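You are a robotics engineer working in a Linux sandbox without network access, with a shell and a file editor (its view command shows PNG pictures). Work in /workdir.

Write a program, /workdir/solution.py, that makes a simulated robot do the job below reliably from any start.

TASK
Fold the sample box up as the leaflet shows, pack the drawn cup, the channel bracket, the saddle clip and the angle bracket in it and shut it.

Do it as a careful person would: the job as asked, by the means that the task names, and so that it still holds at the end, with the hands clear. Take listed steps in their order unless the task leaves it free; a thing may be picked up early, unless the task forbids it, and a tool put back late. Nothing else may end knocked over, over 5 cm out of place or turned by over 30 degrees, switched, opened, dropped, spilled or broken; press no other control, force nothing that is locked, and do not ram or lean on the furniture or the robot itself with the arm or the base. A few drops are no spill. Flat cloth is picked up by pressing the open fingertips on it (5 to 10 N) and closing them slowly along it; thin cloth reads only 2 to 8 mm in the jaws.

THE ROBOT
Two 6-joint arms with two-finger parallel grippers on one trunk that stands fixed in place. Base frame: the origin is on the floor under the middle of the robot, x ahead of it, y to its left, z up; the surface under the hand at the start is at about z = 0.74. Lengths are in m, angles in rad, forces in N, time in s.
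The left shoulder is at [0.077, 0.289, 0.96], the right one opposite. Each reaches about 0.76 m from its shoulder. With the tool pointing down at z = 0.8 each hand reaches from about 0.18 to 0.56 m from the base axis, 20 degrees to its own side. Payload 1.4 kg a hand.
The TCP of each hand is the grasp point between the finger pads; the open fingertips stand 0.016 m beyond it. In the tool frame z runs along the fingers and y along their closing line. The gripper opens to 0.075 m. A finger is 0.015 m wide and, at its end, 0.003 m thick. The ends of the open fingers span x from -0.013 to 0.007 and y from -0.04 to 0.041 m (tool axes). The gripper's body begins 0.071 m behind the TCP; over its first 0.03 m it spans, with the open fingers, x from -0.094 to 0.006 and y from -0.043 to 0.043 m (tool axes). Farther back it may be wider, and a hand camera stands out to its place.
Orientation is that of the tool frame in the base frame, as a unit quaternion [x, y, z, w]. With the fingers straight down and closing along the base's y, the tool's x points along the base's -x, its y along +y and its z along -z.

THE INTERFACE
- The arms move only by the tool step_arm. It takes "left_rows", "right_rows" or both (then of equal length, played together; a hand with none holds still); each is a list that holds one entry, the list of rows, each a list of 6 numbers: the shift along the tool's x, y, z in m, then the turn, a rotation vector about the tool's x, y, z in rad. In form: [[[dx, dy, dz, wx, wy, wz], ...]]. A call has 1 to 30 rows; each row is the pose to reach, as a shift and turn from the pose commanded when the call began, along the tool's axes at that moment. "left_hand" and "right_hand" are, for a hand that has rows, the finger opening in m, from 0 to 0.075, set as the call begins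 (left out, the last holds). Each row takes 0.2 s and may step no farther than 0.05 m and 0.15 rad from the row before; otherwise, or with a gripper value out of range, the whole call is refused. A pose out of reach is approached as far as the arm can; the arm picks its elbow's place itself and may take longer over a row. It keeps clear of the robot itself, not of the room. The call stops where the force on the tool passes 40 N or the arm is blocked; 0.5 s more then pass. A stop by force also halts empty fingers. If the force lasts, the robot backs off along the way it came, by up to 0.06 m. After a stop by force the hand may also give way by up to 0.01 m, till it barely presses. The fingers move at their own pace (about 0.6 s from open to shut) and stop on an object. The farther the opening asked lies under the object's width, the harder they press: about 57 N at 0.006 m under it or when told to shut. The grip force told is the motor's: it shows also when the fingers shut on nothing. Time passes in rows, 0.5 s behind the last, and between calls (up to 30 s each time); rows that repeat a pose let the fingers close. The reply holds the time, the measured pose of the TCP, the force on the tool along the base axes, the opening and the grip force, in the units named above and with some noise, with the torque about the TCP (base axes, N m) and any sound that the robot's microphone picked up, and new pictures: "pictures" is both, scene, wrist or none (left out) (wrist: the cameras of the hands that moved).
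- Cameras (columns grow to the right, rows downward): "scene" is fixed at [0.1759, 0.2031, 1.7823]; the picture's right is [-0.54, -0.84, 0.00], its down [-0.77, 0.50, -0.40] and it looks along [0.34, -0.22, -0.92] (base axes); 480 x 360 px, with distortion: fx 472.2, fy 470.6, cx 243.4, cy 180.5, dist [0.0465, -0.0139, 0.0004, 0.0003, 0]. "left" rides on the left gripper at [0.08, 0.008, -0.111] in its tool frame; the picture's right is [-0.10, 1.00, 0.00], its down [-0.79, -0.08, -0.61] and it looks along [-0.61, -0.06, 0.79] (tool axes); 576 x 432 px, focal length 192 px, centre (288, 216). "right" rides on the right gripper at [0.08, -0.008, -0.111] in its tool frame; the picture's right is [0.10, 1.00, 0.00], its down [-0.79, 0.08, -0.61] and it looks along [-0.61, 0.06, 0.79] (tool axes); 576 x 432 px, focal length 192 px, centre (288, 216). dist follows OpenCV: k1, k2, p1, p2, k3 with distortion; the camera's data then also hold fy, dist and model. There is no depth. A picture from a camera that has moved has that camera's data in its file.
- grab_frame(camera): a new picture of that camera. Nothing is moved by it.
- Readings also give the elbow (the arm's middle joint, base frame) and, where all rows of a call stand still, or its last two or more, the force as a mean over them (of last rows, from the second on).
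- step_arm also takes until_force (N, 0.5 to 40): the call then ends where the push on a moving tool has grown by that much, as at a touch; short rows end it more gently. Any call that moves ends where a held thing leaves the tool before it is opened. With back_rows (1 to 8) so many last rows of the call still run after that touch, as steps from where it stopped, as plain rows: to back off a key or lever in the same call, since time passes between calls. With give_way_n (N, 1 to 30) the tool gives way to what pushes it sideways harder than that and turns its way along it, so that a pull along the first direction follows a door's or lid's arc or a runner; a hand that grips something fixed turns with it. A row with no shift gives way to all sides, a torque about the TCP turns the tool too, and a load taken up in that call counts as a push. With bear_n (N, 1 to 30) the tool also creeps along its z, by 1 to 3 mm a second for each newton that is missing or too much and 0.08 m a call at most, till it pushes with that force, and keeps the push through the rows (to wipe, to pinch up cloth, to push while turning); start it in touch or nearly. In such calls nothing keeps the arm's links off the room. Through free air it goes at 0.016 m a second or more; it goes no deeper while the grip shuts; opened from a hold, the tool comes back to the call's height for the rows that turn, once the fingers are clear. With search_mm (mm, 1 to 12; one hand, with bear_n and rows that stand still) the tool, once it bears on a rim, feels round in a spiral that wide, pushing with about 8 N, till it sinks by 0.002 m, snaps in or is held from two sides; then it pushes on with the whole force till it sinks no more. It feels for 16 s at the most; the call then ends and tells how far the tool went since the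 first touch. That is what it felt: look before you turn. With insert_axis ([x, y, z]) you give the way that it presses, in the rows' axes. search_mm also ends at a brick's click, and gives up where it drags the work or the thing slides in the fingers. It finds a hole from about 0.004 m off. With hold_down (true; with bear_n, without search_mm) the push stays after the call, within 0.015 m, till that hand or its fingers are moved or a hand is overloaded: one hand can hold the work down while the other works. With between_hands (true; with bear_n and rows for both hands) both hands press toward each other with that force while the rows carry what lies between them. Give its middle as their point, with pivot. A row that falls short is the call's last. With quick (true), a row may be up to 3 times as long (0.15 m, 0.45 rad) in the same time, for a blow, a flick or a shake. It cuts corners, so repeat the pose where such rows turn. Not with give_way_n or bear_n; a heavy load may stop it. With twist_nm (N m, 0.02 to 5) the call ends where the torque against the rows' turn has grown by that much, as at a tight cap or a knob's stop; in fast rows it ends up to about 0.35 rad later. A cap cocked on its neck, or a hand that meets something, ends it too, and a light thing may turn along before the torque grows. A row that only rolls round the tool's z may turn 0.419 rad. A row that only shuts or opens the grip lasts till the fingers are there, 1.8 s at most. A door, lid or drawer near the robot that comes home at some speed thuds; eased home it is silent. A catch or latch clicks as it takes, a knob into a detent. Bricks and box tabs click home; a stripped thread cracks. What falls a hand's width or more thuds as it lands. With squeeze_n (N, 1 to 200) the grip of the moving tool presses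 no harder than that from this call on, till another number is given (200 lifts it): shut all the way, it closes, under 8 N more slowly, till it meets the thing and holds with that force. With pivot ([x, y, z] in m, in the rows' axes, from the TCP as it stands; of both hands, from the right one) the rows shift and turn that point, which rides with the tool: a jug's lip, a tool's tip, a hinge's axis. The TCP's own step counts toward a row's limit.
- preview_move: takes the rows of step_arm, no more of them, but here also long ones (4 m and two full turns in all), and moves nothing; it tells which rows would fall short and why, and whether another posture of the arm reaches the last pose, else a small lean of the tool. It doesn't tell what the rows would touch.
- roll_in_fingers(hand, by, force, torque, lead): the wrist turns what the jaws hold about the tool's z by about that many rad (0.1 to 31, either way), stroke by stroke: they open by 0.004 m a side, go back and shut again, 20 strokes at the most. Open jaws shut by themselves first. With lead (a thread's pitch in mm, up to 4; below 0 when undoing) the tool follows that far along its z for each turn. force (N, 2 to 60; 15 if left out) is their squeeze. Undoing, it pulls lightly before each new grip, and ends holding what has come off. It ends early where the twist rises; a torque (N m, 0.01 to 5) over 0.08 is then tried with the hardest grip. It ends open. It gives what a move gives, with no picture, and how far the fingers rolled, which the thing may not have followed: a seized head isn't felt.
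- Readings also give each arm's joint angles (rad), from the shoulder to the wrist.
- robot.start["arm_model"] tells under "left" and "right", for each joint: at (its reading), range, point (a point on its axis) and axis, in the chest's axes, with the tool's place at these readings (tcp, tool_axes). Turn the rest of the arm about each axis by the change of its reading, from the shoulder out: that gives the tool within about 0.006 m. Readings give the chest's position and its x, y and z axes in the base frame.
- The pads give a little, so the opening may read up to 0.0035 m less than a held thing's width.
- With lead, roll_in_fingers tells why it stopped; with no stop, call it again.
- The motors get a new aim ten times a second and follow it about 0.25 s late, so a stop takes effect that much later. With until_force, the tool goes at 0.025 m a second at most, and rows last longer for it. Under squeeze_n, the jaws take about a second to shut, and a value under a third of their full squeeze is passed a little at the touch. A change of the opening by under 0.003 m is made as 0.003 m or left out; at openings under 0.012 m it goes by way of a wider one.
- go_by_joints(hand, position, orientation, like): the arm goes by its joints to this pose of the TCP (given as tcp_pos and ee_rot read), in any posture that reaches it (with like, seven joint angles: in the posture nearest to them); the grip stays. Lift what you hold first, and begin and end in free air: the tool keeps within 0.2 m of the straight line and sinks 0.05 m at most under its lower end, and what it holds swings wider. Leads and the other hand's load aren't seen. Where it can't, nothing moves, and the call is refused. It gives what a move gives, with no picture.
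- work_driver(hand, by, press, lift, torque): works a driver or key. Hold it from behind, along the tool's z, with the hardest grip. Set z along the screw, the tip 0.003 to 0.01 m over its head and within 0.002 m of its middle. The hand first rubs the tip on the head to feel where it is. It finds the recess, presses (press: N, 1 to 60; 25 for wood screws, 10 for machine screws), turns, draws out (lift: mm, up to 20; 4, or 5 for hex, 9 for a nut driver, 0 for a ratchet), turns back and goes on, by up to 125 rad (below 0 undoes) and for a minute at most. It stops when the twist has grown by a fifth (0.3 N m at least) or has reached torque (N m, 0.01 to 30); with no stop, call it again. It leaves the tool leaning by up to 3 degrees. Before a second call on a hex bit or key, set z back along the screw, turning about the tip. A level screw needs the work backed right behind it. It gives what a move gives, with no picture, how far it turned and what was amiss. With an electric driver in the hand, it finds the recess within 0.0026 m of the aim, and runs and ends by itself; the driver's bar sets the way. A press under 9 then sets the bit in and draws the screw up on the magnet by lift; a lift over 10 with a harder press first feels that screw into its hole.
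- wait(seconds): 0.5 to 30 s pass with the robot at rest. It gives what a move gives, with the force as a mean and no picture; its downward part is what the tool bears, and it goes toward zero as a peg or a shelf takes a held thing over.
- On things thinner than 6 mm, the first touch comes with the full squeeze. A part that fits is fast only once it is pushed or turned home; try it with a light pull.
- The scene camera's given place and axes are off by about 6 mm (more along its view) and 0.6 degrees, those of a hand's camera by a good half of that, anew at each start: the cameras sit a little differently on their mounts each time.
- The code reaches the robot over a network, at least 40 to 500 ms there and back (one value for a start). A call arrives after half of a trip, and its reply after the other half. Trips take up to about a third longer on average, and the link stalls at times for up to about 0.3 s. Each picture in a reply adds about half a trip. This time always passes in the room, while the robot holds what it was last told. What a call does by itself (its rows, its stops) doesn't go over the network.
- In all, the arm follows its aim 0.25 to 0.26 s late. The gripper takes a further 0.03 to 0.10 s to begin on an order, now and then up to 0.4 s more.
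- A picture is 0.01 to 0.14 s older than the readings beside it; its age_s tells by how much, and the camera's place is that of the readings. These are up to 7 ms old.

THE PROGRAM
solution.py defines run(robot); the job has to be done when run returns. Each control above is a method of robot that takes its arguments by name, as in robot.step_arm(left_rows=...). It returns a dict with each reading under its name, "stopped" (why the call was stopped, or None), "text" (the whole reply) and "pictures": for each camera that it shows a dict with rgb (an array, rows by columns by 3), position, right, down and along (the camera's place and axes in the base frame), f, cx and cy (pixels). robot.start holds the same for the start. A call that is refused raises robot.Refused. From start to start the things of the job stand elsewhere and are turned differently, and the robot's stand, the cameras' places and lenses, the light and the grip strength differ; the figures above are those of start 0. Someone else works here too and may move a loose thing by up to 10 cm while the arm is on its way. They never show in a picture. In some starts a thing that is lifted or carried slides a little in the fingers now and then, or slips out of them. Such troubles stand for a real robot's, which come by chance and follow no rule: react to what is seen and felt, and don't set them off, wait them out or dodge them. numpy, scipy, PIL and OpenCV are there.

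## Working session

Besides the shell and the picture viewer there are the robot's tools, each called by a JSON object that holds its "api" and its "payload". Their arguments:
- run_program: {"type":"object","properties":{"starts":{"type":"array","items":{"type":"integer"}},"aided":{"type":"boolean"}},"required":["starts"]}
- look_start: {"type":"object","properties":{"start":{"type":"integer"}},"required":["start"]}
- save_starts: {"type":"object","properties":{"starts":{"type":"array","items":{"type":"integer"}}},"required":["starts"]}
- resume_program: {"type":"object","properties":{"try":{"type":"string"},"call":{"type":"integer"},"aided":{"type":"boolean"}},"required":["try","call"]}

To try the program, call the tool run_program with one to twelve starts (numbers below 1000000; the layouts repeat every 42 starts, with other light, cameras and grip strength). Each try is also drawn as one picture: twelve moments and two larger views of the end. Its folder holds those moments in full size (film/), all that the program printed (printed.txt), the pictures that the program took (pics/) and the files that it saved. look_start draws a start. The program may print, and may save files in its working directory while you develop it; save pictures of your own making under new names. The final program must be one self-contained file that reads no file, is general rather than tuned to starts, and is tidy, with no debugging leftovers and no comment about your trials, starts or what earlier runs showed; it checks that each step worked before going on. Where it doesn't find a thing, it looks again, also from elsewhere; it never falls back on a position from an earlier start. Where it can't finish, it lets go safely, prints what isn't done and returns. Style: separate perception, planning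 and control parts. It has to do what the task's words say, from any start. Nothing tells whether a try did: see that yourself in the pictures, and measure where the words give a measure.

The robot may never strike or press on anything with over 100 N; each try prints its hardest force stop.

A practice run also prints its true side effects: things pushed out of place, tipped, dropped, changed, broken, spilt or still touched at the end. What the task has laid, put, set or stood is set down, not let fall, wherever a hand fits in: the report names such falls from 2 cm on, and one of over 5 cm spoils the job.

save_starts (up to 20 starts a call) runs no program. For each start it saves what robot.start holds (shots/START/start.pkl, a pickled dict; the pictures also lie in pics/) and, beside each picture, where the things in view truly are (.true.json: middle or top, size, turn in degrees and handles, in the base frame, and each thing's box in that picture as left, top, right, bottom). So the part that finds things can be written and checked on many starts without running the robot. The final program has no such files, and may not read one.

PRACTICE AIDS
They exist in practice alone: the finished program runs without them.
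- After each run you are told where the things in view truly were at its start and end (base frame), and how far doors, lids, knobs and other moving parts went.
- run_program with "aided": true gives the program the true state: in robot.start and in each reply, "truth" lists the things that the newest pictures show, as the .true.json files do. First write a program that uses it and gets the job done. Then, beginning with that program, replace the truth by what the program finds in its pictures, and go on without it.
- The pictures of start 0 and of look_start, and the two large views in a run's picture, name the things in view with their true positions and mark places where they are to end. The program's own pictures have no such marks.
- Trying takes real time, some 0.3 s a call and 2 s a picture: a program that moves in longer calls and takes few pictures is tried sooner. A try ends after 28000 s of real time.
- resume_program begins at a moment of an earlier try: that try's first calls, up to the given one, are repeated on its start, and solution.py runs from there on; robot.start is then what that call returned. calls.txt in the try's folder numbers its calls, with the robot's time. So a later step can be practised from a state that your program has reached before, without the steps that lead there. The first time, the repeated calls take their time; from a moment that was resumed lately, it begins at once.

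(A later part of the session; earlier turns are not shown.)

```bash
cd /workdir && ls src dev && wc -l src/*.py && cat mk.sh && cat dev/dry2.py
```

```text
dev:
at.sh
base.py
body.py
clear.py
dry.py
dry2.py
e1.py
e10.py
e11.py
e12.py
e13.py
e14.py
e2.py
e3.py
e4.py
e5.py
e6.py
e7.py
e8.py
e9.py
exp.py
j1.py
layer.py
model.py
off.py
ops.py
rec.py
reg.py
resume.py
rig.py
sheet.py
truth.py
vis0.py
x1.py
x2.py

src:
s0_head.py
s1_arm.py
s2_box.py
s2b_parts.py
s3_view.py
s4_boxfit.py
s5_partfind.py
s6_eyes.py
s7_control.py
s8_plan.py
s9a_moves.py
s9b_job.py
    67 src/s0_head.py
   116 src/s1_arm.py
   157 src/s2_box.py
    73 src/s2b_parts.py
   123 src/s3_view.py
   172 src/s4_boxfit.py
   136 src/s5_partfind.py
    37 src/s6_eyes.py
   196 src/s7_control.py
   251 src/s8_plan.py
   400 src/s9a_moves.py
   503 src/s9b_job.py
  2231 total
# mk.sh [stop_step|-] [run step]  : builds the development solution.py, optionally resuming RUN at STEP
cd /workdir; cat src/s*.py dev/layer.py > solution.py
if [ -n "$1" ] && [ "$1" != "-" ]; then echo "STOP_AT = $1" >> solution.py; fi
if [ -n "$2" ]; then python3 - $2 $3 <<'P'
import sys,glob,pickle,zlib,base64
d=sorted(glob.glob(f'/workdir/runs/{sys.argv[1]}*'),key=len)[0]; D=pickle.load(open(d+'/log.pkl','rb'))[1]; k=int(sys.argv[2])
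if k<20: n,st=D['states'][k]
else: n=k; k,st=D['moments'][n]
open('/workdir/solution.py','a').write('RESUME = %r\n'%base64.b64encode(zlib.compress(pickle.dumps((k,n,st),2))).decode()); print('resume',d.split('/')[-1],'call',n)
P
fi
python3 -c "exec(open('/workdir/solution.py').read())"
"""dry run of the job with perfect kinematics and scripted card"""
import glob,pickle,sys,time,traceback
for f in sorted(glob.glob('/workdir/src/s*.py')): exec(open(f).read())
np.set_printoptions(precision=2,suppress=True,linewidth=190)
L=pickle.load(open('/workdir/tmp/layouts.pkl','rb'))
Calibration.FLEX*=0; Calibration.PLAY*=0; JOINT_LAG*=0; JOINT_STIFFNESS*=1e4
class Stub:
    class Refused(Exception): pass
    def __init__(s,st): s.start=dict(st,pictures={}); s.r=dict(s.start,stopped=None,text=""); s.t=0; s.calls=0; s.looks=0; s.width=0
    def step_arm(s,**k):
        s.calls+=1
        for h in SIDE:
            if h+'_rows' in k:
                d=np.array(k[h+'_rows'][0][-1]); p=np.array(s.r[h+'_tcp_pos']); R=Rotation.from_quat(s.r[h+'_ee_rot']).as_matrix(); p,R=p+R@d[:3],R@rotation(d[3:]); n=len(k[h+'_rows'][0])
                s.r[h+'_tcp_pos'],s.r[h+'_ee_rot'],s.r[h+'_joint angles']=p,Rotation.from_matrix(R).as_quat(),np.insert(joints_for(h,p,R)[0],2,0)
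            if h+'_hand' in k: s.r[h+'_finger_gap']=max(k[h+'_hand'],s.width) if k[h+'_hand']!=0.02 or k.get('squeeze_n')!=12 else s.r[h+'_finger_gap']-0.007
        s.t+=0.2*n+0.7; return dict(s.r)
    def wait(s,seconds): s.t+=seconds; return dict(s.r)
    def go_by_joints(s,**k): return dict(s.r)
LABEL=['']; WORST={}
def worst(key,v):
    k=(LABEL[0],key); WORST[k]=min(WORST.get(k,9),v)
_aim=Arm.aim
def aim(s,p,R,F):
    worst('slack',s.slack(p,R)); out=_aim(s,p,R,F); b=Posture(s.hand,s.q_goal).balls(s.opening)
    worst('arms',balls_apart(b,Posture(s.other.hand,s.other.q_goal).balls(s.other.opening))); worst('trunk',trunk_gap(b))
    if J.room.table is not None:
        worst('tall',balls_apart(b,J.room.table.tall))
        if LABEL[0].endswith('travel'): worst('room',J.room.gap_to(b))
    return out
Arm.aim=aim
def setf(**k): J.room.box=J.box.changed(folds={n.replace('_',' '):v for n,v in k.items()})
CUR=['']
def script(name,after=None,obj=None):
    f=getattr(obj,name) if obj else globals()[name]
    def g(*a,**k):
        old=LABEL[0]; LABEL[0]=STEP[0]+':'+CUR[0]+':'+name; r=f(*a,**k); LABEL[0]=old
        if after: after(*a)
        return r
    setattr(obj,name,g) if obj else globals().__setitem__(name,g)
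STEP=['']
_fu=Job.fold_up
def fu(s,arm,name,*a): CUR[0]=name; _fu(s,arm,name,*a); CUR[0]=''
Job.fold_up=fu
script('stroke')
script('push_over',lambda *a:setf(**{CUR[0]:{'flap':69}.get(CUR[0],100 if 'wing' in CUR[0] else 88)}))
script('turn_ear',lambda a,b,n,t:setf(**{n:88}))
script('begin',lambda *a:setf(front=15,rim=8,inner=8),FrontLift); script('crease_rim',lambda *a:setf(front=52,rim=40,inner=8),FrontLift)
script('roll_over',lambda *a:setf(front=89,rim=76,inner=103)); script('press_rim',lambda *a:setattr(J.rig,'clicks',9))
script('ease_back',lambda *a:setf(back=45,lid=10))
for n in ('drag','slide','lift_by_wing','sweep','straddle','tuck_in','set_down'): script(n)
script('travel',None,Job); script('hold',None,Job)
_take=take
def take(g): J.rig.robot.width=g.width; CARR.append(f"{g.part.name[:3]}{g.arm.hand[0]}{np.degrees(np.arccos(-g.axes[2,2])):.0f}/{np.degrees(wrap(g.part.yaw-J.room.parts[g.part.name].yaw)):.0f}"); r=_take(g); J.rig.robot.width=0; return r
script('take')
def look(s,arm,*a): s.rig.robot.looks+=1; return 1
Job.look=look; Rig.steady=lambda s:0; Eyes.view=lambda s,c:setattr(s.rig.robot,'looks',s.rig.robot.looks+1); Job.note_parts=lambda s,v,near=None:set(s.room.parts)
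def dry(s,only=None,verbose=False):
    global J,CARR
    l=L[s]; WORST.clear(); CARR=[]; J=Job(Stub(l['start'])); t0=time.time()
    def survey():
        J.rest(*sorted(J.arms,key=lambda arm:-SIDE[arm.hand]*arm.goal[0][1])); J.room.box=Box(*l['box']); t=Table.__new__(Table); t.__dict__=l['table']; J.room.table=t
        J.room.parts={n:Part(n,[*c[:2],TABLE],rad(y)) for n,(c,y) in l['parts'].items()}
    J.survey=survey
    for title,step in J.steps()[:only]:
        STEP[0]=title.split()[-1]
        try: step()
        except Trouble as e: print('  TROUBLE',title,e); break
    r=J.rig.robot; print(s,f"edge {J.room.table.limits[0]:.2f} t{r.t:.0f} calls {r.calls} looks {r.looks} cpu {time.time()-t0:.0f}",*CARR)
    lim=dict(slack=0.0,arms=0.04,trunk=0.01,tall=0.01,room=0.0)
    bad=[f"{k[0]} {k[1]} {v:.3f}" for k,v in WORST.items() if v<lim[k[1]]]
    if bad: print('    ','; '.join(bad))
if __name__=='__main__':
    only=int(sys.argv[1])
    for s in (map(int,sys.argv[2:]) if sys.argv[2:] else range(42)): dry(s,only)
```

```bash
cd /workdir && cat src/s9b_job.py
```

```text
# ======================================================================================== the job

# Where a closed hand holds the box down: place, the fingers' way, the camera's side and the force, all in the box's axes.
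HOLDS = {'base': ((-13, 40, 3), (0.1, -0.85, -1), (-1, 0, 0), (0, 0, -28)),
         'back of the base': ((-11, 69, 3), (0.28, -0.8, -1), (-1, -0.15, 0), (0, 0, -28)),
         'lid': ((-13, 150, 3), (0.27, 0.92, -1), (-1, -0.13, 0), (0, 0, -25)),
         'lid further out': ((-13, 166, 3), (0.27, 0.85, -1), (-1, -0.13, 0), (0, 0, -25)),
         'rim': ((-5, -61, 55), (0.3, 2.2, -1), (-1, 0, 0), (0, 0, -20)),
         'rim further out': ((35, -61, 55), (0.3, 2.2, -1), (-1, 0, 0), (0, 3, -18))}
FRONT_FOLDS = {('front',): np.r_[0:70:3, 78, 84, 90], ('rim', 'inner'): np.r_[0:70:3.7, 80, 90]}
LID_FOLDS = {('back',): np.arange(0, 97, 6), ('lid',): np.arange(-6, 97, 6)}


class Job:
    """The steps. Each first looks how things stand, does what is left to do, and ends only when it has seen the result."""

    def __init__(self, robot):
        self.calibration = Calibration()
        self.rig = Rig(robot, self.calibration)
        self.eyes, self.room, self.arms = Eyes(self.rig), Room(), list(self.rig.arms.values())
        self.holds, self.standing = {}, set()

    def steps(self):
        return [('find the blank and the parts', self.survey), ('make room', self.make_room),
                ('fold up the sides', self.fold_sides), ('turn in the front ears', self.fold_front_ears),
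                ('roll and lock the front wall', self.fold_front), ('turn in the back ears', self.fold_back_ears),
                ('fold the wings and the flap', self.fold_lid_edges), ('raise the back wall', self.raise_back),
                ('pack the parts', self.pack), ('shut the lid', self.shut)]

    def work(self):
        steps = self.steps()
        while steps and self.attempt(*steps[0]):
            steps.pop(0)
        self.let_go()
        print('Not done: ' + ', '.join(title for title, _ in steps) + '.' if steps else 'The box is folded, packed and shut.')

    def attempt(self, title, step):
        for _ in range(5):
            try:
                step()
                return True
            except (Trouble, self.rig.robot.Refused) as trouble:
                print(f'Trying to {title}: {trouble}')
                self.let_go()
        return False

    @property
    def box(self):
        return self.room.box

    @property
    def lid_arm(self):
        return self.rig.arms['left' if self.box.mirror > 0 else 'right']

    @property
    def front_arm(self):
        return self.lid_arm.other

    # ---- moving about

    def travel(self, arm, p, R, gap=None, point=TIP, load=None):
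        if self.holds.pop(arm.hand, None):
            arm.rise(0.02)
        arm.use_point(point)
        arm.wobble = np.zeros(6)
        arm.move(*route(arm, p, R, self.room, arm.opening if gap is None else max(arm.opening, gap), load), gap=gap)
        arm.anchor()

    def rest(self, *arms):
        for arm in sorted(arms, key=lambda arm: -SIDE[arm.hand] * arm.goal[0][1]):
            p, R = rest_pose(arm.hand)
            if np.linalg.norm(arm.goal[0] - p) > 0.001:
                self.travel(arm, p, R)

    def let_go(self):
        """Opens the fingers a little, backs both hands off the work and takes them aside."""
        self.holds.clear()
        for _ in range(3):
            try:
                for arm in sorted(self.arms, key=lambda arm: -arm.goal[0][2]):
                    arm.use_point(TIP)
                    p, R = arm.pose()
                    arm.move((p, R), gap=min(FULL_GAP, arm.opening + 0.01), squeeze_n=200, hold=2)
                    arm.move((p + np.clip(TABLE + 0.2 - p[2], 0, 0.07) * unit(UP - R[:, 2]), R), step=0.015)
                self.rest(*self.arms)
                return
            except (Stopped, self.rig.robot.Refused):
                continue

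    def hold(self, arm, name):
        """Holds the box down with this arm, having taken the other one aside."""
        place, z, x, force = HOLDS[name]
        if self.holds.get(arm.hand) == name:
            return
        self.rest(arm.other)
        self.approach(arm, lambda box: (box.at(*place) + 0.04 * UP, box.tool(z, x)), gap=0.0)
        arm.move(gap=0.0, squeeze_n=200)
        press(arm, self.box.at(*place), self.box.tool(z, x), self.box.way(*force))
        self.holds[arm.hand] = name

    # ---- looking at the box

    def look(self, arm, *searches):
        """Updates the box, and the arm's place against it, from that arm's camera; searches for it if it has been moved.

        Gives the share of the outline that was seen where it was expected.
        """
        views = [self.eyes.view(arm.hand)]
        box = track_box(views, self.box, self.calibration, searches)
        quality, amount = box_quality(views, box)
        if quality < 0.6 or amount < 25:
            views += [self.eyes.view(camera) for camera in ('scene', arm.other.hand) if camera not in self.holds]
            moved = search_box(views, box, 0.14, box.yaw + rad(np.arange(-45, 46, 3)))
            box = max((track_box(views, guess, self.calibration, searches) for guess in (self.box, moved)), key=lambda guess: box_score(views, guess))
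            box = track_box(views, box, self.calibration, searches)
            if max(box_quality(seen, box)[0] for seen in (views, views[:1])) < 0.45:
                raise Trouble('the box does not look as it should')
        sought = {name: box.folds[name] for ranges in searches for names in ranges for name in names}
        self.room.move_box(self.box.changed(box.middle, box.yaw, sought))
        arm.wobble = views[0].wobble
        return quality

    def approach(self, arm, pose_for, *searches, gap=None, point=TIP):
        """Goes to a pose that depends on the box and looks from there; follows if the box is elsewhere."""
        for _ in range(3):
            before = self.box
            self.travel(arm, *pose_for(before), gap, point)
            self.look(arm, *searches)
            if np.linalg.norm(self.box.middle - before.middle) < 0.015:
                return
            if self.holds:
                raise Trouble('the box has slipped')
        raise Trouble('the box does not stay in its place')

    def survey(self):
        """Finds the blank, calibrates arms and cameras on it, and maps the table and the parts."""
        self.rest(*self.arms)
        self.calibration.values[:] = 0
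        views = [self.eyes.view(camera) for camera in ('scene', *SIDE)]
        box = search_box(views, Box((0.42, 0), 0, 1), 0.3, rad(np.arange(-180, 180, 5)))
        if np.cos(box.yaw) < 0:
            box = Box(box.middle, wrap(box.yaw + np.pi), -1)
        kept = []
        for arm in self.arms:
            for p, R in survey_poses(arm.hand, box):
                if arm.slack(p, R) > -0.1:
                    self.travel(arm, p, R)
                    views.append(self.eyes.view(arm.hand))
                    if register(views[-1], box, self.calibration):
                        kept.append(views[-1])
                        box = fit_box(kept, box, self.calibration, (3, 3), shift=0.03, wobble=0.002, calibrate=True)
            self.rest(arm)
        views.append(self.eyes.view('scene'))
        kept += [view for view in (views[0], views[-1]) if register(view, box, self.calibration)]
        if min(sum(view.camera == hand for view in kept) for hand in SIDE) < 5:
            raise Trouble('the blank is not seen well enough')
        box = fit_box(kept, box, self.calibration, (3, 3, 3), shift=0.03, wobble=0.002, calibrate=True)
        if max(abs(view.wobble).max() for view in kept) > 0.012:
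            raise Trouble('the blank has moved while it was measured')
        for view in views:
            self.calibration.place(view)
        table = Table(views, box)
        self.room.table, self.room.box = table, box
        self.room.parts = find_parts(views, SHAPES, likely_places(views, table))

    def bring_box(self, work):
        """Takes the box to the station for a stage of the work, unless it is there: by a wall if one stands."""
        arm = self.front_arm
        for _ in range(10):
            goal = station(self.box, self.room.table, work)
            if np.linalg.norm(goal.middle - self.box.middle) < 0.009 and abs(self.box.yaw) < rad(3) and not snag(self.box, self.room.table, work):
                return
            wall = next((name for name in ('front', 'far side') if name in self.standing), None)
            if wall:
                self.rest(arm.other)
                self.approach(arm, lambda box: wall_pose(box, wall, 60), gap=0.035)
                slide(arm, self.box, wall, goal)
                self.room.move_box(self.box.towards(goal, 1))
            else:
                strokes, after = plan_drag(arm, self.lid_arm, self.room, goal)
                for dragger, (start, _, R) in strokes.items():
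                    self.travel(dragger, start + 0.03 * UP, R, 0.0)
                drag(self.rig, strokes)
                self.room.move_box(after)
            self.look(arm)
        raise Trouble('the box does not come to its place')

    # ---- parts

    def note_parts(self, views, near=None):
        """Updates the parts that the views show, near a place or anywhere. Gives their names."""
        places = [self.room.on_floor(place) for place in likely_places(views, self.room.table, near, 0.13) + ([] if near is None else [near])]
        known = self.room.parts
        names = [name for name in SHAPES if near is None or name not in known or np.linalg.norm(known[name].middle - near) < 0.2]
        found = find_parts(views, names, places, 0.45)
        known.update(found)
        return set(found)

    def search_parts(self):
        """Looks over the whole table for parts."""
        views = []
        for arm in self.arms:
            self.rest(arm.other)
            for x, y in ((0.21, 0.45), (0.45, 0.55), (0.62, 0.4), (0.6, 0.15), (0.23, 0.15)):
                for p, R in viewpoints(arm.hand, np.array([x, y * SIDE[arm.hand], TABLE]))[:1]:
                    self.travel(arm, p, R)
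                    views.append(self.eyes.view(arm.hand))
        self.rest(*self.arms)
        self.note_parts(views + [self.eyes.view('scene')])

    def locate(self, name):
        """Makes sure where a part is by a close look; searches the table if it is not about where it was."""
        for _ in range(3):
            if name in self.room.parts:
                place = self.room.parts[name].middle
                arm = min(self.arms, key=lambda arm: np.linalg.norm(place - shoulder(arm.hand)))
                self.rest(arm.other)
                for p, R in viewpoints(arm.hand, place):
                    self.travel(arm, p, R)
                    if name in self.note_parts([self.eyes.view(arm.hand)], place):
                        return
                del self.room.parts[name]
            self.search_parts()
        raise Trouble(f'the {name} is not to be found')

    def work_area(self):
        return swept_area(self.box, [station(self.box, self.room.table, work) for work in STATIONS])

    def park_places(self, name):
        area = self.work_area()
        return lambda arm: parking_places(arm, self.room.parts[name], self.room, area)

    def reach_for(self, name, places_for):
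        """Takes a hand over a part and makes sure from there where it lies. Gives the grip and the part's target, or None if there is none."""
        seen = hidden = False
        for _ in range(7):
            part = self.room.parts[name]
            plan = plan_carry(part, self.arms, self.room, places_for)
            if plan is None:
                return None
            arm, (p, R) = plan[0].arm, plan[0].pose(plan[0].part, 0.035)
            if seen and np.linalg.norm(arm.goal[0] - p) < 0.02 and np.linalg.norm(turn_between(arm.goal[1], R)) < 0.35:
                return plan
            self.rest(arm.other)
            self.travel(arm, p, R, plan[0].gap)
            if hidden:
                return plan
            seen = name in self.note_parts([self.eyes.view(arm.hand)], part.middle)
            if not seen:
                self.locate(name)
            hidden = np.linalg.norm(self.room.parts[name].middle - part.middle) < (0.004 if seen else 0.012)
        raise Trouble(f'the {name} does not stay in its place')

    def over_box(self, grip, target):
        """Takes a held part over its target in the box and looks at the box from there. Gives the target as it is then."""
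        before = self.box
        self.travel(grip.arm, *grip.pose(target, 0.07), load=grip.load())
        self.look(grip.arm)
        if np.linalg.norm(self.box.middle - before.middle) > 0.025 or abs(self.box.yaw - before.yaw) > 0.2:
            raise Trouble('the box has been moved')
        return target.moved(before, self.box)

    def deliver(self, grip, target):
        self.travel(grip.arm, *grip.pose(target, 0.02), load=grip.load())
        set_down(grip, target)
        self.room.parts[target.name] = target

    def carry(self, name, places_for):
        """Takes a part to one of some places. Tells whether there was a way; the room then has the part where it was last seen."""
        plan = self.reach_for(name, places_for)
        if plan is None:
            return False
        grip, target = plan
        arm = grip.arm
        del self.room.parts[name]
        try:
            if take(grip):
                self.deliver(grip, self.over_box(grip, target) if self.box.holds(target) else target)
            else:
                self.room.parts[name] = grip.part
        except Trouble as trouble:
            self.room.parts[name] = Part(name, self.room.on_floor(arm.pose()[0]), 0, match=0)
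            if 'left the tool' not in str(trouble) and arm.opening < grip.width + 0.005:
                del self.room.parts[name]
                self.deliver(grip, grip.part)
            raise
        place = self.room.parts[name]
        self.travel(arm, *grip.pose(place, 0.07))
        if name not in self.note_parts([self.eyes.view(arm.hand)], place.middle):
            self.locate(name)
        return True

    def in_the_way(self, part):
        """Whether a part lies where the box has to go, or too far off to be taken from above."""
        return from_shoulder(part.middle) > 0.48 or np.linalg.norm(self.work_area() - part.middle[:2], axis=1).min() < 0.052

    def confirm_parts(self, least):
        """Takes a close look at each part that has not been seen so well."""
        for name in SHAPES:
            if name not in self.room.parts or self.room.parts[name].match < least:
                self.locate(name)

    def make_room(self):
        self.confirm_parts(0.55)
        for _ in range(12):
            waiting = sorted(filter(self.in_the_way, self.room.parts.values()), key=lambda part: part.middle[0])
            if not waiting:
                return
            if not any(self.carry(part.name, self.park_places(part.name)) for part in waiting):
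                break
        raise Trouble('a part cannot be moved aside')

    def pack(self):
        self.rest(*self.arms)
        self.confirm_parts(0.45)
        for _ in range(14):
            name = next((name for name in SHAPES if not well_packed(self.box, self.room.parts[name])), None)
            if name is None:
                return
            if not (self.carry(name, lambda arm: packing_places(arm, self.room.parts[name], self.room)) or self.carry(name, self.park_places(name))):
                raise Trouble(f'there is no grip on the {name}')
        raise Trouble('the parts do not get into the box')

    # ---- folds

    def expect(self, folds):
        self.room.box = self.box.changed(folds=folds)

    def look_at_panel(self, arm, name):
        """Gives the fold of a side, a wing or the flap. A low one shows best from within, a standing one from above."""
        for _ in range(2):
            low = self.box.folds[name] < 40
            ears = [{(panel.name,): np.arange(-60, 100, 4)} for panel in PANELS if panel.parent == name and not low]
            self.approach(arm, lambda box: (Crease(box, name).at(-30 if low else 20, 0, 75), Crease(box, name).tool(0)),
                          {(name,): np.arange(0, 60 if low else 125, 4)}, *ears, gap=0.06)
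            if low == (self.box.folds[name] < 40):
                break
        return self.box.folds[name]

    def start_panel(self, arm, name, behind):
        if self.box.folds[name] < 40 and self.look_at_panel(arm, name) < 8:
            self.expect({name: 12})
            loosen(arm, Crease(self.box, name), (16, 24), behind)

    def fold_up(self, arm, name, enough, top):
        """Pushes a started panel over until it stays at about the given fold at least."""
        for pushes in range(4):
            angle = self.look_at_panel(arm, name)
            if angle >= enough - 2 * max(pushes - 1, 0):
                self.standing.add(name)
                return
            if pushes and angle < 8:
                break
            top = min(top + (angle > 50) * (3 + enough - angle), 170)
            self.expect({name: enough + 5})
            push_over(arm, Crease(self.box, name), max(angle, 12), top)
        raise Trouble(f'the {name} does not stay up')

    def fold_sides(self):
        for name, work, top in (('far side', 'far side', 151), ('near side', 'walls', 145)):
            if name not in self.standing:
                self.bring_box(work)
                self.hold(self.lid_arm, 'back of the base')
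                self.start_panel(self.front_arm, name, 16)
                self.fold_up(self.front_arm, name, 81, top)

    def fold_ear(self, arm, name, enough, top):
        """Turns an ear in until it stays square: one that sticks out would jam the wall that comes up behind it."""
        side = name.split()[0] + ' side'
        for turns in range(4):
            self.approach(arm, lambda box: ear_pose(box, name, 45, height=51, turn=ear_range(arm, box.changed(folds={name: 0}), name, top)[0] + 30),
                          {(side,): np.arange(66, 110, 4)}, {(name,): np.arange(-60, 125, 3)}, gap=0.04)
            box = self.box
            if box.folds[name] >= enough - 2 * max(turns - 1, 0):
                return
            top = min(top + (box.folds[name] > 70) * (3 + enough - box.folds[name]), 166)
            self.expect({name: enough + 3})
            turn_ear(arm, box, name, top)
        raise Trouble(f'the {name} does not stay in')

    def fold_front_ears(self):
        self.bring_box('walls')
        self.hold(self.lid_arm, 'back of the base')
        for end in ENDS:
            self.fold_ear(self.front_arm, end + ' front ear', 84, 152)

    def fold_front(self):
        """Rolls the front wall over the ears until both of its tabs have clicked into the base."""
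        arm, pressed = self.front_arm, 0
        square = {name: 90 for name in ('near side', 'far side', 'near front ear', 'far front ear')}
        locked = {**square, 'front': 90, 'rim': 85, 'inner': 95}
        self.bring_box('walls')
        self.hold(self.lid_arm, 'base')
        for _ in range(9):
            clicked = self.rig.clicks > 1
            self.expect(locked if clicked else {})
            self.approach(arm, lambda box: (box.at(-8, -135 + 0.5 * box.folds['front'], 75 + 0.4 * box.folds['front']), Crease(box, 'front').tool(0)),
                          *[] if clicked else [FRONT_FOLDS])
            box = self.box
            wall, bend = box.folds['front'], box.folds['rim'] + box.folds['inner']
            if wall > 78 and bend > 150:
                self.expect(locked)
                if clicked or pressed > 1:
                    self.standing.add('front')
                    return
                press_rim(arm, box)
                pressed += 1
            elif wall > 35 and bend > 35:
                self.expect(locked)
                roll_over(arm, box)
            elif wall + bend > 22 and wall > 7:
                self.expect({'front': 52, 'rim': 30, 'inner': 20})
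                FrontLift(arm, box, 0.032).crease_rim()
            else:
                if 2 * wall + bend < 10:
                    loosen(arm, Crease(box, 'inner'), (22, 31), 18)
                    box = box.changed(folds={'front': 0, 'rim': 3, 'inner': 9})
                self.expect({'front': 15, 'rim': 8, 'inner': 12})
                FrontLift(arm, box, 0.014).begin()
        raise Trouble('the front wall does not lock')

    def fold_back_ears(self):
        self.bring_box('back ears')
        self.hold(self.front_arm, 'rim')
        for end in ENDS:
            self.fold_ear(self.lid_arm, end + ' back ear', 88, 160)

    def fold_lid_edges(self):
        self.bring_box('lid')
        self.rest(self.front_arm)
        for name in ('far wing', 'flap', 'near wing'):
            self.start_panel(self.lid_arm, name, 18)
        for name, holder, enough, top in (('near wing', 'lid', 93, 164), ('far wing', 'lid', 93, 164), ('flap', 'lid further out', 58, 113)):
            if name not in self.standing:
                self.hold(self.front_arm, holder)
                self.fold_up(self.lid_arm, name, enough, top)

    def look_at_lid(self):
        self.approach(self.lid_arm, lambda box: wing_pose(box, min(lid_slope(box), 70), back=85), LID_FOLDS, gap=0.035)

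    def sweep_lid(self, last):
        """Raises the lid, first by its wing if it lies too low for a finger, and leaves the hand bearing on it."""
        arm = self.lid_arm
        for _ in range(3):
            if self.box.folds['back'] > 12 and lid_slope(self.box) > 15:
                p, R = sweep_pose(self.box, *sweep_folds(self.box, last)[0])
                self.travel(arm, p + self.box.way(0, 0.018, 0.06), R, 0.07, Crease(self.box, 'back').fingertip(0.07, outer=True))
                sweep(arm, self.box, last)
                return
            lift_by_wing(arm, self.box)
            self.expect({'back': 22, 'lid': 2})
            self.look_at_lid()
        self.expect({end + ' back ear': 80 for end in ENDS})
        raise Trouble('the lid does not come up')

    def raise_back(self):
        if min(self.box.folds[end + ' back ear'] for end in ENDS) < 82:
            self.fold_back_ears()
        self.bring_box('shut')
        self.hold(self.front_arm, 'rim further out')
        self.look_at_lid()
        self.sweep_lid(20)
        self.rig.wait(6)
        ease_back(self.lid_arm, self.box, 20)
        self.expect({'back': 43, 'lid': 7})
        self.rest(self.lid_arm)
        self.approach(self.front_arm, lambda box: wall_pose(box, 'front', 60), LID_FOLDS)
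        if self.box.folds['back'] < 20:
            raise Trouble('the back wall does not stay raised')

    def shut(self):
        arm, backing = self.front_arm, self.lid_arm
        if lid_slope(self.box) < 75:
            self.bring_box('shut')
        self.hold(arm, 'rim further out')
        self.look_at_lid()
        if self.box.is_shut:
            return
        self.sweep_lid(46)
        self.expect({'back': 88, 'lid': 46})
        if self.look(backing, {('back',): np.arange(76, 95, 3), ('lid',): np.arange(30, 66, 3)}) < 0.7:
            self.look(backing, LID_FOLDS)
        if self.box.folds['back'] < 70:
            raise Trouble('the back wall has not come up')
        straddle(backing, self.box)
        self.expect({'back': 90, 'lid': 60})
        point = Crease(self.box, 'back').fingertip(0.06, outer=True)
        self.holds.clear()
        p, R, _ = arm.goal
        arm.move((p, R), (p + self.box.way(0, -0.005, 0.008), R), (p + self.box.way(0, -0.08, 0.03), R), step=0.015)
        self.approach(arm, lambda box: tuck_pose(box, 52, 138, 0, height=45)[:2], {('lid',): np.arange(36, 76, 3)}, gap=0.06, point=point)
        tuck_in(arm, backing, self.box)
        self.expect({'back': 90, 'lid': 90, 'flap': 88, 'near wing': 92, 'far wing': 92})
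        self.rest(backing)
        self.rig.wait(10)
        if self.look(arm) < 0.88:
            self.look(arm, LID_FOLDS, {('flap',): np.arange(-20, 100, 6)})
        if not self.box.is_shut:
            raise Trouble('the lid has not stayed shut')


def run(robot):
    Job(robot).work()
```

```bash
cd /workdir && cat src/s0_head.py src/s1_arm.py src/s2_box.py src/s2b_parts.py
```

```text
"""Folds the sample box, packs the four sheet-metal parts in it and shuts it.

Models      the arm, the hand, the box and the parts as plain geometry
Perception  finds table, box and parts in the pictures, and calibrates the arms on the flat blank
Control     moves the soft arms to poses and pushes with set forces
Planning    chooses places, grips and paths
Job         the steps, each of which looks, acts and checks

Lengths are in m and angles in rad, except that places on the box are in mm and its folds in degrees.
"""
import itertools
import re
from functools import cached_property

import cv2
import numpy as np
from scipy.spatial.transform import Rotation

TABLE = 0.74
UP = np.array([0.0, 0.0, 1.0])
rad = np.radians


class Trouble(Exception):
    """A step did not come out as it should."""


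def unit(v):
    return np.asarray(v, float) / np.linalg.norm(v)


def rotation(vector):
    return cv2.Rodrigues(np.asarray(vector, float))[0]


def turn_between(R0, R1):
    """Rotation vector, in the axes of R0, that leads to R1."""
    return Rotation.from_matrix(R0.T @ R1).as_rotvec()


def rx(a):
    return rotation((a, 0, 0))


def ry(a):
    return rotation((0, a, 0))


def rz(a):
    return rotation((0, 0, a))


def frame(z, x):
    """Tool axes with the fingers along z and the camera's side as near to x as can be."""
    z = unit(z)
    x = unit(np.asarray(x, float) - z * np.dot(x, z))
    return np.column_stack([x, np.cross(z, x), z])


def heading(a):
    return np.array([np.cos(a), np.sin(a), 0.0])


def wrap(a, period=2 * np.pi):
    return (a + period / 2) % period - period / 2


# ======================================================================================== models: arm and hand

SIDE = {'left': 1, 'right': -1}
JOINT_LOW = np.array([-2.583, -1.536, 0.035, -1.536, 0.035, -2.059])
JOINT_HIGH = np.array([3.019, 2.059, 3.054, 1.536, 3.107, 2.059])
UPPER_ARM = 0.264
FOREARM = np.array([0.245, 0.0, 0.06])
WRIST = 0.074
HAND = np.array([0.044, 0.0, 0.1663])
TIP = np.array([0.0, 0.0, 0.016])
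DOWN = frame((0, 0, -1), (-1, 0, 0))
FULL_GAP = 0.075


def shoulder(hand):
    return np.array([0.06, 0.3 * SIDE[hand], 0.96])


def from_shoulder(places):
    """How far places lie out from the nearer shoulder."""
    return np.hypot(places[..., 0] - shoulder('left')[0], abs(places[..., 1]) - shoulder('left')[1])


def ball_row(a, b, count, radius):
    return [(*p, radius) for p in np.linspace(a, b, count)]


PALM_BALLS = np.array(ball_row((-0.044, 0, -0.182), (-0.044, 0, -0.11), 4, 0.032)
                      + [(x, y, -0.09, 0.018) for x in (-0.08, -0.056, -0.032, -0.008) for y in (-0.03, 0, 0.03)])
CAMERA_BALLS = np.array(ball_row((-0.005, 0, -0.138), (0.065, 0, -0.135), 5, 0.01) + [(0.09, 0, -0.133, 0.024)])
CAMERA_WAY = np.array([-0.61, 0, 0.79])
FINGER_BALLS = np.array([(-2, 1.5, -2, 2.5), (3, 1.5, -2, 2.5), (2, 2, -10, 4), (-7, 2, -10, 4), (0, 3, -20, 6), (-13, 3, -20, 6),
                         (-2, 6, -35, 8), (-15, 6, -35, 8), (-26, 4, -35, 7), (-4, 9, -52, 11), (-23, 9, -52, 11), (-42, 7, -52, 9),
                         (-7, 14, -71, 15), (-32, 14, -71, 15), (-57, 12, -71, 13), (-80, 10, -76, 12)]) / 1000


def hand_balls(tips, R, gap):
    """Spheres (x, y, z, radius) that cover a gripper whose fingertips are at tips; those of its camera come last."""
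    finger = FINGER_BALLS + (0, gap / 2, 0, 0)
    balls = np.vstack([finger, finger * (1, -1, 1, 1), PALM_BALLS, CAMERA_BALLS])
    return np.c_[tips + balls[:, :3] @ R.T, balls[:, 3]]


def balls_apart(a, b):
    return (np.linalg.norm(a[:, None, :3] - b[None, :, :3], axis=2) - a[:, None, 3] - b[None, :, 3]).min()


SHELF_MIDDLE, SHELF_HALF = np.array([0.03, 0, 0.868]), np.array([0.13, 0.48, 0.025])


def trunk_gap(balls):
    """Room between the spheres and the shelf that carries the arms."""
    return (np.linalg.norm(np.maximum(abs(balls[:, :3] - SHELF_MIDDLE) - SHELF_HALF, 0), axis=1) - balls[:, 3]).min()


def behind_shelf(eye, rays, margin=0.012):
    """Which rays from the eye meet the shelf."""
    low, high = ((SHELF_MIDDLE + sign * (SHELF_HALF + margin) - eye) / (rays + 1e-12) for sign in (-1, 1))
    return np.minimum(low, high).max(-1).clip(0) < np.maximum(low, high).min(-1)


class Posture:
    """An arm at given joint angles: the TCP's pose p, R and each joint's pivot and axis."""

    def __init__(self, hand, q):
        s = SIDE[hand]
        turned = rz(-s * q[0])
        upper = turned @ ry(q[1])
        self.fore = upper @ ry(q[2] - np.pi / 2)
        self.wrist = self.fore @ ry(q[3] - np.pi / 2)
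        leant = self.wrist @ rx(s * (q[4] - np.pi / 2))
        first = shoulder(hand) + 0.02 * turned[:, 0]
        elbow = first + UPPER_ARM * upper[:, 2]
        wrist = elbow + self.fore @ FOREARM
        cross = wrist - WRIST * self.wrist[:, 2]
        self.R = leant @ rz(s * q[5]) @ DOWN
        self.p = cross + self.R @ HAND
        self.pivots = np.array([shoulder(hand), first, elbow, wrist, cross, cross])
        self.axes = np.array([-s * UP, *[turned[:, 1]] * 3, s * self.wrist[:, 0], s * leant[:, 2]])

    def jacobian(self, place):
        """How a place that rides on the tool shifts, and the tool turns, with each joint."""
        return np.vstack([np.cross(self.axes, place - self.pivots).T, self.axes.T])

    def weight_torque(self):
        torque = np.zeros(6)
        for mass, place, joints in ((1.225, self.pivots[2], 2), (0.725, self.pivots[3], 3), (0.635, self.pivots[4], 4),
                                    (0.7, self.p + self.R @ (-0.04, 0, -0.09), 6)):
            torque[:joints] -= 9.81 * mass * self.jacobian(place)[2, :joints]
        return torque

    def balls(self, gap):
        """Spheres that cover the arm from the elbow on."""
        _, _, elbow, wrist, cross, _ = self.pivots
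        links = (ball_row(elbow + self.fore @ (0.02, 0, 0.06), wrist, 7, 0.04)
                 + ball_row(wrist - 0.012 * self.axes[3], wrist + 0.012 * self.axes[3], 2, 0.04)
                 + ball_row(wrist + self.wrist @ (0.045, 0, -0.03), cross + 0.062 * self.wrist[:, 0], 3, 0.036))
        return np.vstack([links, hand_balls(self.p + self.R @ TIP, self.R, gap)])


def joints_for(hand, p, R):
    """Joint angles for a pose of the TCP, and the slack (rad) that is left to the nearest limit: below 0 if out of reach."""
    s = SIDE[hand]
    cross = p - R @ HAND - shoulder(hand)
    yaw = np.arctan2(cross[1], cross[0])
    M = rz(-yaw) @ R @ DOWN.T
    lean, pitch, roll = np.arcsin(np.clip(-M[1, 2], -1, 1)), np.arctan2(M[0, 2], M[2, 2]), np.arctan2(M[1, 0], M[1, 1])
    out, up = np.hypot(*cross[:2]) - 0.02 + WRIST * np.sin(pitch), cross[2] + WRIST * np.cos(pitch)
    span, fore = np.hypot(out, up), np.linalg.norm(FOREARM)
    bend = np.arccos(np.clip((span ** 2 - UPPER_ARM ** 2 - fore ** 2) / (2 * UPPER_ARM * fore), -1, 1))
    q1 = np.arctan2(out, up) - np.arctan2(fore * np.sin(bend), UPPER_ARM + fore * np.cos(bend))
    q2 = bend + np.arctan2(FOREARM[2], FOREARM[0])
    q = np.array([-s * yaw, q1, q2, pitch + np.pi - q1 - q2, s * lean + np.pi / 2, s * roll])
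    return q, min((q - JOINT_LOW).min(), (JOINT_HIGH - q).min(), 10 * (UPPER_ARM + fore - span))


# ======================================================================================== models: box
# The box's axes: x leads away from the robot, y from the front wall to the lid, z up. With the lid on the robot's right they are mirrored.

CARD = 0.003
ENDS = {'near': -1, 'far': 1}


def cut_blank():
    """name: (parent, a point of the crease, its axis, outline counter-clockwise) for each panel of the flat blank."""
    def both_halves(*half):
        return [*half, *[(-x, y) for x, y in half[::-1]]]

    panels = {'base': (None, (0, 0), (0, 0), both_halves((86.6, -81.6), (86.6, 81.6))),
              'front': ('base', (0, -81.6), (-1, 0), both_halves((86.6, -132.6), (86.6, -81.6))),
              'rim': ('front', (0, -132.6), (-1, 0), both_halves((83.4, -139.4), (83.4, -132.6))),
              'inner': ('rim', (0, -139.4), (-1, 0), both_halves((80.3, -186), (83.3, -139.4))),
              'back': ('base', (0, 81.6), (1, 0), both_halves((86.6, 81.6), (86.6, 132.7))),
              'lid': ('back', (0, 132.7), (1, 0), both_halves((82.1, 132.7), (82.1, 285.7))),
              'flap': ('lid', (0, 285.7), (1, 0), both_halves((77, 285.7), (65, 328.5)))}
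    for end, s in ENDS.items():
        def half(*points):
            return [(s * x, y) for x, y in points][::s]

        side = end + ' side'
        panels[side] = ('base', (s * 86.6, 0), (0, -s), half((86.6, -78.2), (137.6, -78.2), (137.6, 78.2), (86.6, 78.2)))
        panels[end + ' front ear'] = (side, (0, -78.2), (-1, 0), half((89.6, -136.5), (125.5, -136.5), (135.5, -117), (135.5, -78.2), (89.6, -78.2)))
        panels[end + ' back ear'] = (side, (0, 78.2), (1, 0), half((89.6, 78.2), (135.5, 78.2), (135.5, 116), (125.5, 135.5), (89.6, 135.5)))
        panels[end + ' wing'] = ('lid', (s * 82.1, 0), (0, -s),
                                 half((82.1, 139.5), (90, 140.5), (100, 147), (110, 159), (125, 186), (125, 263), (82.1, 279.5)))
    return panels


class Panel:
    def __init__(self, name, parent, pivot, axis, outline):
        self.name, self.parent = name, parent
        self.pivot, self.axis = np.array([*pivot, 0]) / 1000, np.array([*axis, 0.0])
        self.outline = np.array(outline, float) / 1000
        sides = np.roll(self.outline, -1, 0) - self.outline
        outward = np.c_[sides[:, 1], -sides[:, 0]] / np.linalg.norm(sides, axis=1)[:, None]
        self.normals = np.vstack([np.c_[outward, np.zeros(len(sides))], UP, -UP])
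        self.limits = np.r_[(outward * self.outline).sum(1), CARD / 2, CARD / 2]

    def outside(self, points):
        """How far points, in the flat blank, lie outside the panel."""
        beyond = points @ self.normals.T - self.limits
        return np.hypot(np.maximum(beyond[:, :-2].max(1), 0), np.maximum(beyond[:, -2:].max(1), 0))


PANELS = [Panel(name, *entry) for name, entry in cut_blank().items()]
NUMBER = {panel.name: i for i, panel in enumerate(PANELS)}


def carried_by(name):
    """Which panels turn with this panel's crease."""
    carried = np.zeros(len(PANELS), bool)
    for i, panel in enumerate(PANELS):
        carried[i] = panel.name == name or (panel.parent is not None and carried[NUMBER[panel.parent]])
    return carried


CARRIED = np.array([carried_by(panel.name) for panel in PANELS])


def sample_edges(step=0.005):
    """Points along all panel edges: place, outward way, panel, and whether the card is cut there rather than creased."""
    rows = []
    for i, panel in enumerate(PANELS):
        joined = [other for other in PANELS if other.parent == panel.name or other.name == panel.parent]
        for a, b, outward in zip(panel.outline, np.roll(panel.outline, -1, 0), panel.normals):
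            count = max(1, int(np.linalg.norm(b - a) / step))
            for share in (np.arange(count) + 0.5) / count:
                place = np.r_[a + (b - a) * share, 0]
                on_tab = panel.name == 'inner' and place[1] < -0.185 and 0.031 < abs(place[0]) < 0.064
                creased = any(other.outside((place + 0.001 * outward)[None])[0] == 0 for other in joined)
                rows.append((place + 0.0033 * on_tab * outward, outward, i, not creased))
    return [np.array(column) for column in zip(*rows)]


def sample_faces(step=0.008):
    grid = np.array([(x, y, 0) for x in np.arange(-0.14, 0.14, step) for y in np.arange(-0.19, 0.33, step)])
    within = np.array([panel.outside(grid) == 0 for panel in PANELS])
    return grid[within.any(0)], within.argmax(0)[within.any(0)]


EDGE_PLACE, EDGE_OUTWARD, EDGE_PANEL, EDGE_CUT = sample_edges()
FACE_PLACE, FACE_PANEL = sample_faces()


class Box:
    """The box as it stands: the middle of its base, its yaw, the side of its lid (1 left, -1 right) and its folds."""

    def __init__(self, middle, yaw, mirror, folds=None):
        self.middle, self.yaw, self.mirror = np.array([middle[0], middle[1], TABLE]), yaw, mirror
        self.folds = dict(folds or {panel.name: 0.0 for panel in PANELS})

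    def changed(self, middle=None, yaw=None, folds=None):
        return Box(self.middle if middle is None else middle, self.yaw if yaw is None else yaw, self.mirror, {**self.folds, **(folds or {})})

    def towards(self, goal, share):
        return self.changed(self.middle + (goal.middle - self.middle) * share, self.yaw + (goal.yaw - self.yaw) * share)

    @property
    def axes(self):
        return rz(self.yaw) * (1, self.mirror, 1)

    def at(self, x, y, z):
        return self.middle + self.way(x, y, z) / 1000

    def way(self, x, y, z):
        return self.axes @ (x, y, z)

    def tool(self, z, x):
        return frame(self.way(*z), self.way(*x))

    def local(self, place):
        return (place - self.middle) @ self.axes * 1000

    @cached_property
    def frames(self):
        """For each panel the matrix and shift that take it from the flat blank to its place in the room."""
        turns, shifts = [self.axes], [self.at(0, 0, 1.5)]
        for panel in PANELS[1:]:
            parent = NUMBER[panel.parent]
            turns.append(turns[parent] @ rotation(panel.axis * rad(self.folds[panel.name])))
            shifts.append(shifts[parent] + (turns[parent] - turns[-1]) @ panel.pivot)
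        return np.array(turns), np.array(shifts)

    def faces(self):
        turns, shifts = self.frames
        return np.einsum('nij,nj->ni', turns[FACE_PANEL], FACE_PLACE) + shifts[FACE_PANEL]

    def gap_to(self, balls):
        """The room between spheres and the panels round the base."""
        gaps = [(panel.outside((balls[:, :3] - shift) @ turn) - balls[:, 3]).min() for panel, turn, shift in zip(PANELS, *self.frames)]
        return min(gaps[1:])

    @property
    def is_shut(self):
        return min(self.folds['back'], self.folds['lid']) > 85

    def holds(self, part):
        x, y, _ = self.local(part.middle)
        return abs(x) < 80 and abs(y) < 75 and self.folds['front'] > 70

    def first_hit(self, eye, rays):
        """For each ray the distance, in ray lengths, and the number of the first panel that it meets (-1 for none)."""
        depth, which = np.full(len(rays), np.inf), np.full(len(rays), -1)
        for i, (panel, turn, shift) in enumerate(zip(PANELS, *self.frames)):
            normals = panel.normals @ turn.T
            slope = normals @ rays.T + 1e-12
            crossing = (panel.limits - normals @ (eye - shift))[:, None] / slope
            enter, leave = np.where(slope < 0, crossing, -np.inf).max(0), np.where(slope > 0, crossing, np.inf).min(0)
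            hit = (0 < enter) & (enter < leave) & (enter < depth)
            depth[hit], which[hit] = enter[hit], i
        return depth, which


# ======================================================================================== models: parts

class Shape:
    """A sheet-metal part as it stands, in mm: flat plates (corner, side, side), holes (x, y, radius) in its foot, and its grips.

    A grip is (x, y, angle of the closing line, width). The part looks the same after each turn by period.
    """

    def __init__(self, plates, holes, grips, period, rims=None):
        self.plates, self.period = np.array(plates, float) / 1000, period
        self.grips = [(np.array([x, y, 0]) / 1000, rad(angle), width / 1000) for x, y, angle, width in grips]
        lines = []
        for corner, u, v in self.plates:
            lines += [(corner, u), (corner + v, u)] + ([] if rims else [(corner, v), (corner + u, v)])
        points = {}
        for start, line in lines:
            count = max(1, round(np.linalg.norm(line) / 0.005))
            for share in (np.arange(count) + 0.5) / count:
                points[tuple(np.round(start + share * line, 5))] = unit(line)
        self.corners = np.array([corner + a * u + b * v for corner, u, v in self.plates for a in (0, 1) for b in (0, 1)])
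        self.holes = np.array([(x, y, 2, radius) for x, y, radius in holes]).reshape(-1, 4) / 1000
        self.edge, self.along = np.array(list(points)), np.array(list(points.values()))

    def in_sight(self, points, eye):
        """Which points, given like the eye in the part's own axes, no plate hides."""
        seen, sight = np.ones(len(points), bool), eye - points
        for corner, u, v in self.plates:
            normal = unit(np.cross(u, v))
            share = (corner - points) @ normal / (sight @ normal + 1e-12)
            hit = points + share[:, None] * sight - corner
            a, b = hit @ u / (u @ u), hit @ v / (v @ v)
            seen &= ~((share * np.linalg.norm(sight, axis=1) > 0.002) & (abs(a - 0.5) < 0.5) & (abs(b - 0.5) < 0.5))
        return seen


def bent_strip(width, *profile):
    """The plates of a strip along y that is bent to the profile (x, z), ..."""
    return [((x0, -width / 2, z0), (x1 - x0, 0, z1 - z0), (0, width, 0)) for (x0, z0), (x1, z1) in zip(profile, profile[1:])]


def round_wall(radius, height, count=24):
    ring = [radius * heading(a) for a in np.linspace(0, 2 * np.pi, count + 1)]
    return [(a + UP, b - a, (height - 1) * UP) for a, b in zip(ring, ring[1:])]


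PART_HEIGHT = 0.018
SHAPES = {
    'drawn cup': Shape(round_wall(19.3, 18), [], [(0, 0, angle, 40) for angle in range(0, 180, 15)], 0.1, rims=True),
    'channel bracket': Shape(bent_strip(46, (-14.2, 18), (-14.2, 1), (14.2, 1), (14.2, 18)), [(0, -12, 2.7), (0, 12, 2.7)],
                             [(0, 0, 0, 30), (14, 0, 90, 46), (-14, 0, 90, 46)], np.pi),
    'saddle clip': Shape(bent_strip(24, (-26, 1), (-11.6, 1), (-11.6, 17.5), (11.6, 17.5), (11.6, 1), (26, 1)), [(-19, 0, 2.7), (19, 0, 2.7)],
                         [(0, 0, 0, 24), (0, 0, 90, 24)], np.pi),
    'angle bracket': Shape(bent_strip(32, (-17.2, 18), (-17.2, 1), (18, 1)), [(4, 0, 4)], [(-17, 0, 0, 2), (-17, 0, 90, 32)], 2 * np.pi)}


class Part:
    """Where a part stands: the middle of its foot, and its yaw. match tells how well the pictures bore that out."""

    def __init__(self, name, middle, yaw, match=1.0):
        self.name, self.shape, self.middle, self.yaw, self.match = name, SHAPES[name], np.array(middle, float), yaw, match

    def to_room(self, points):
        return self.middle + points @ rz(self.yaw).T

    def moved(self, before, after):
        """The part as it stands once the box that holds it has gone from one pose to another."""
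        return Part(self.name, after.at(*before.local(self.middle)), self.yaw + after.yaw - before.yaw, self.match)

    def balls(self):
        """Small spheres along its edges."""
        return np.c_[self.to_room(self.shape.edge[::2]), np.full(len(self.shape.edge[::2]), 0.002)]
```

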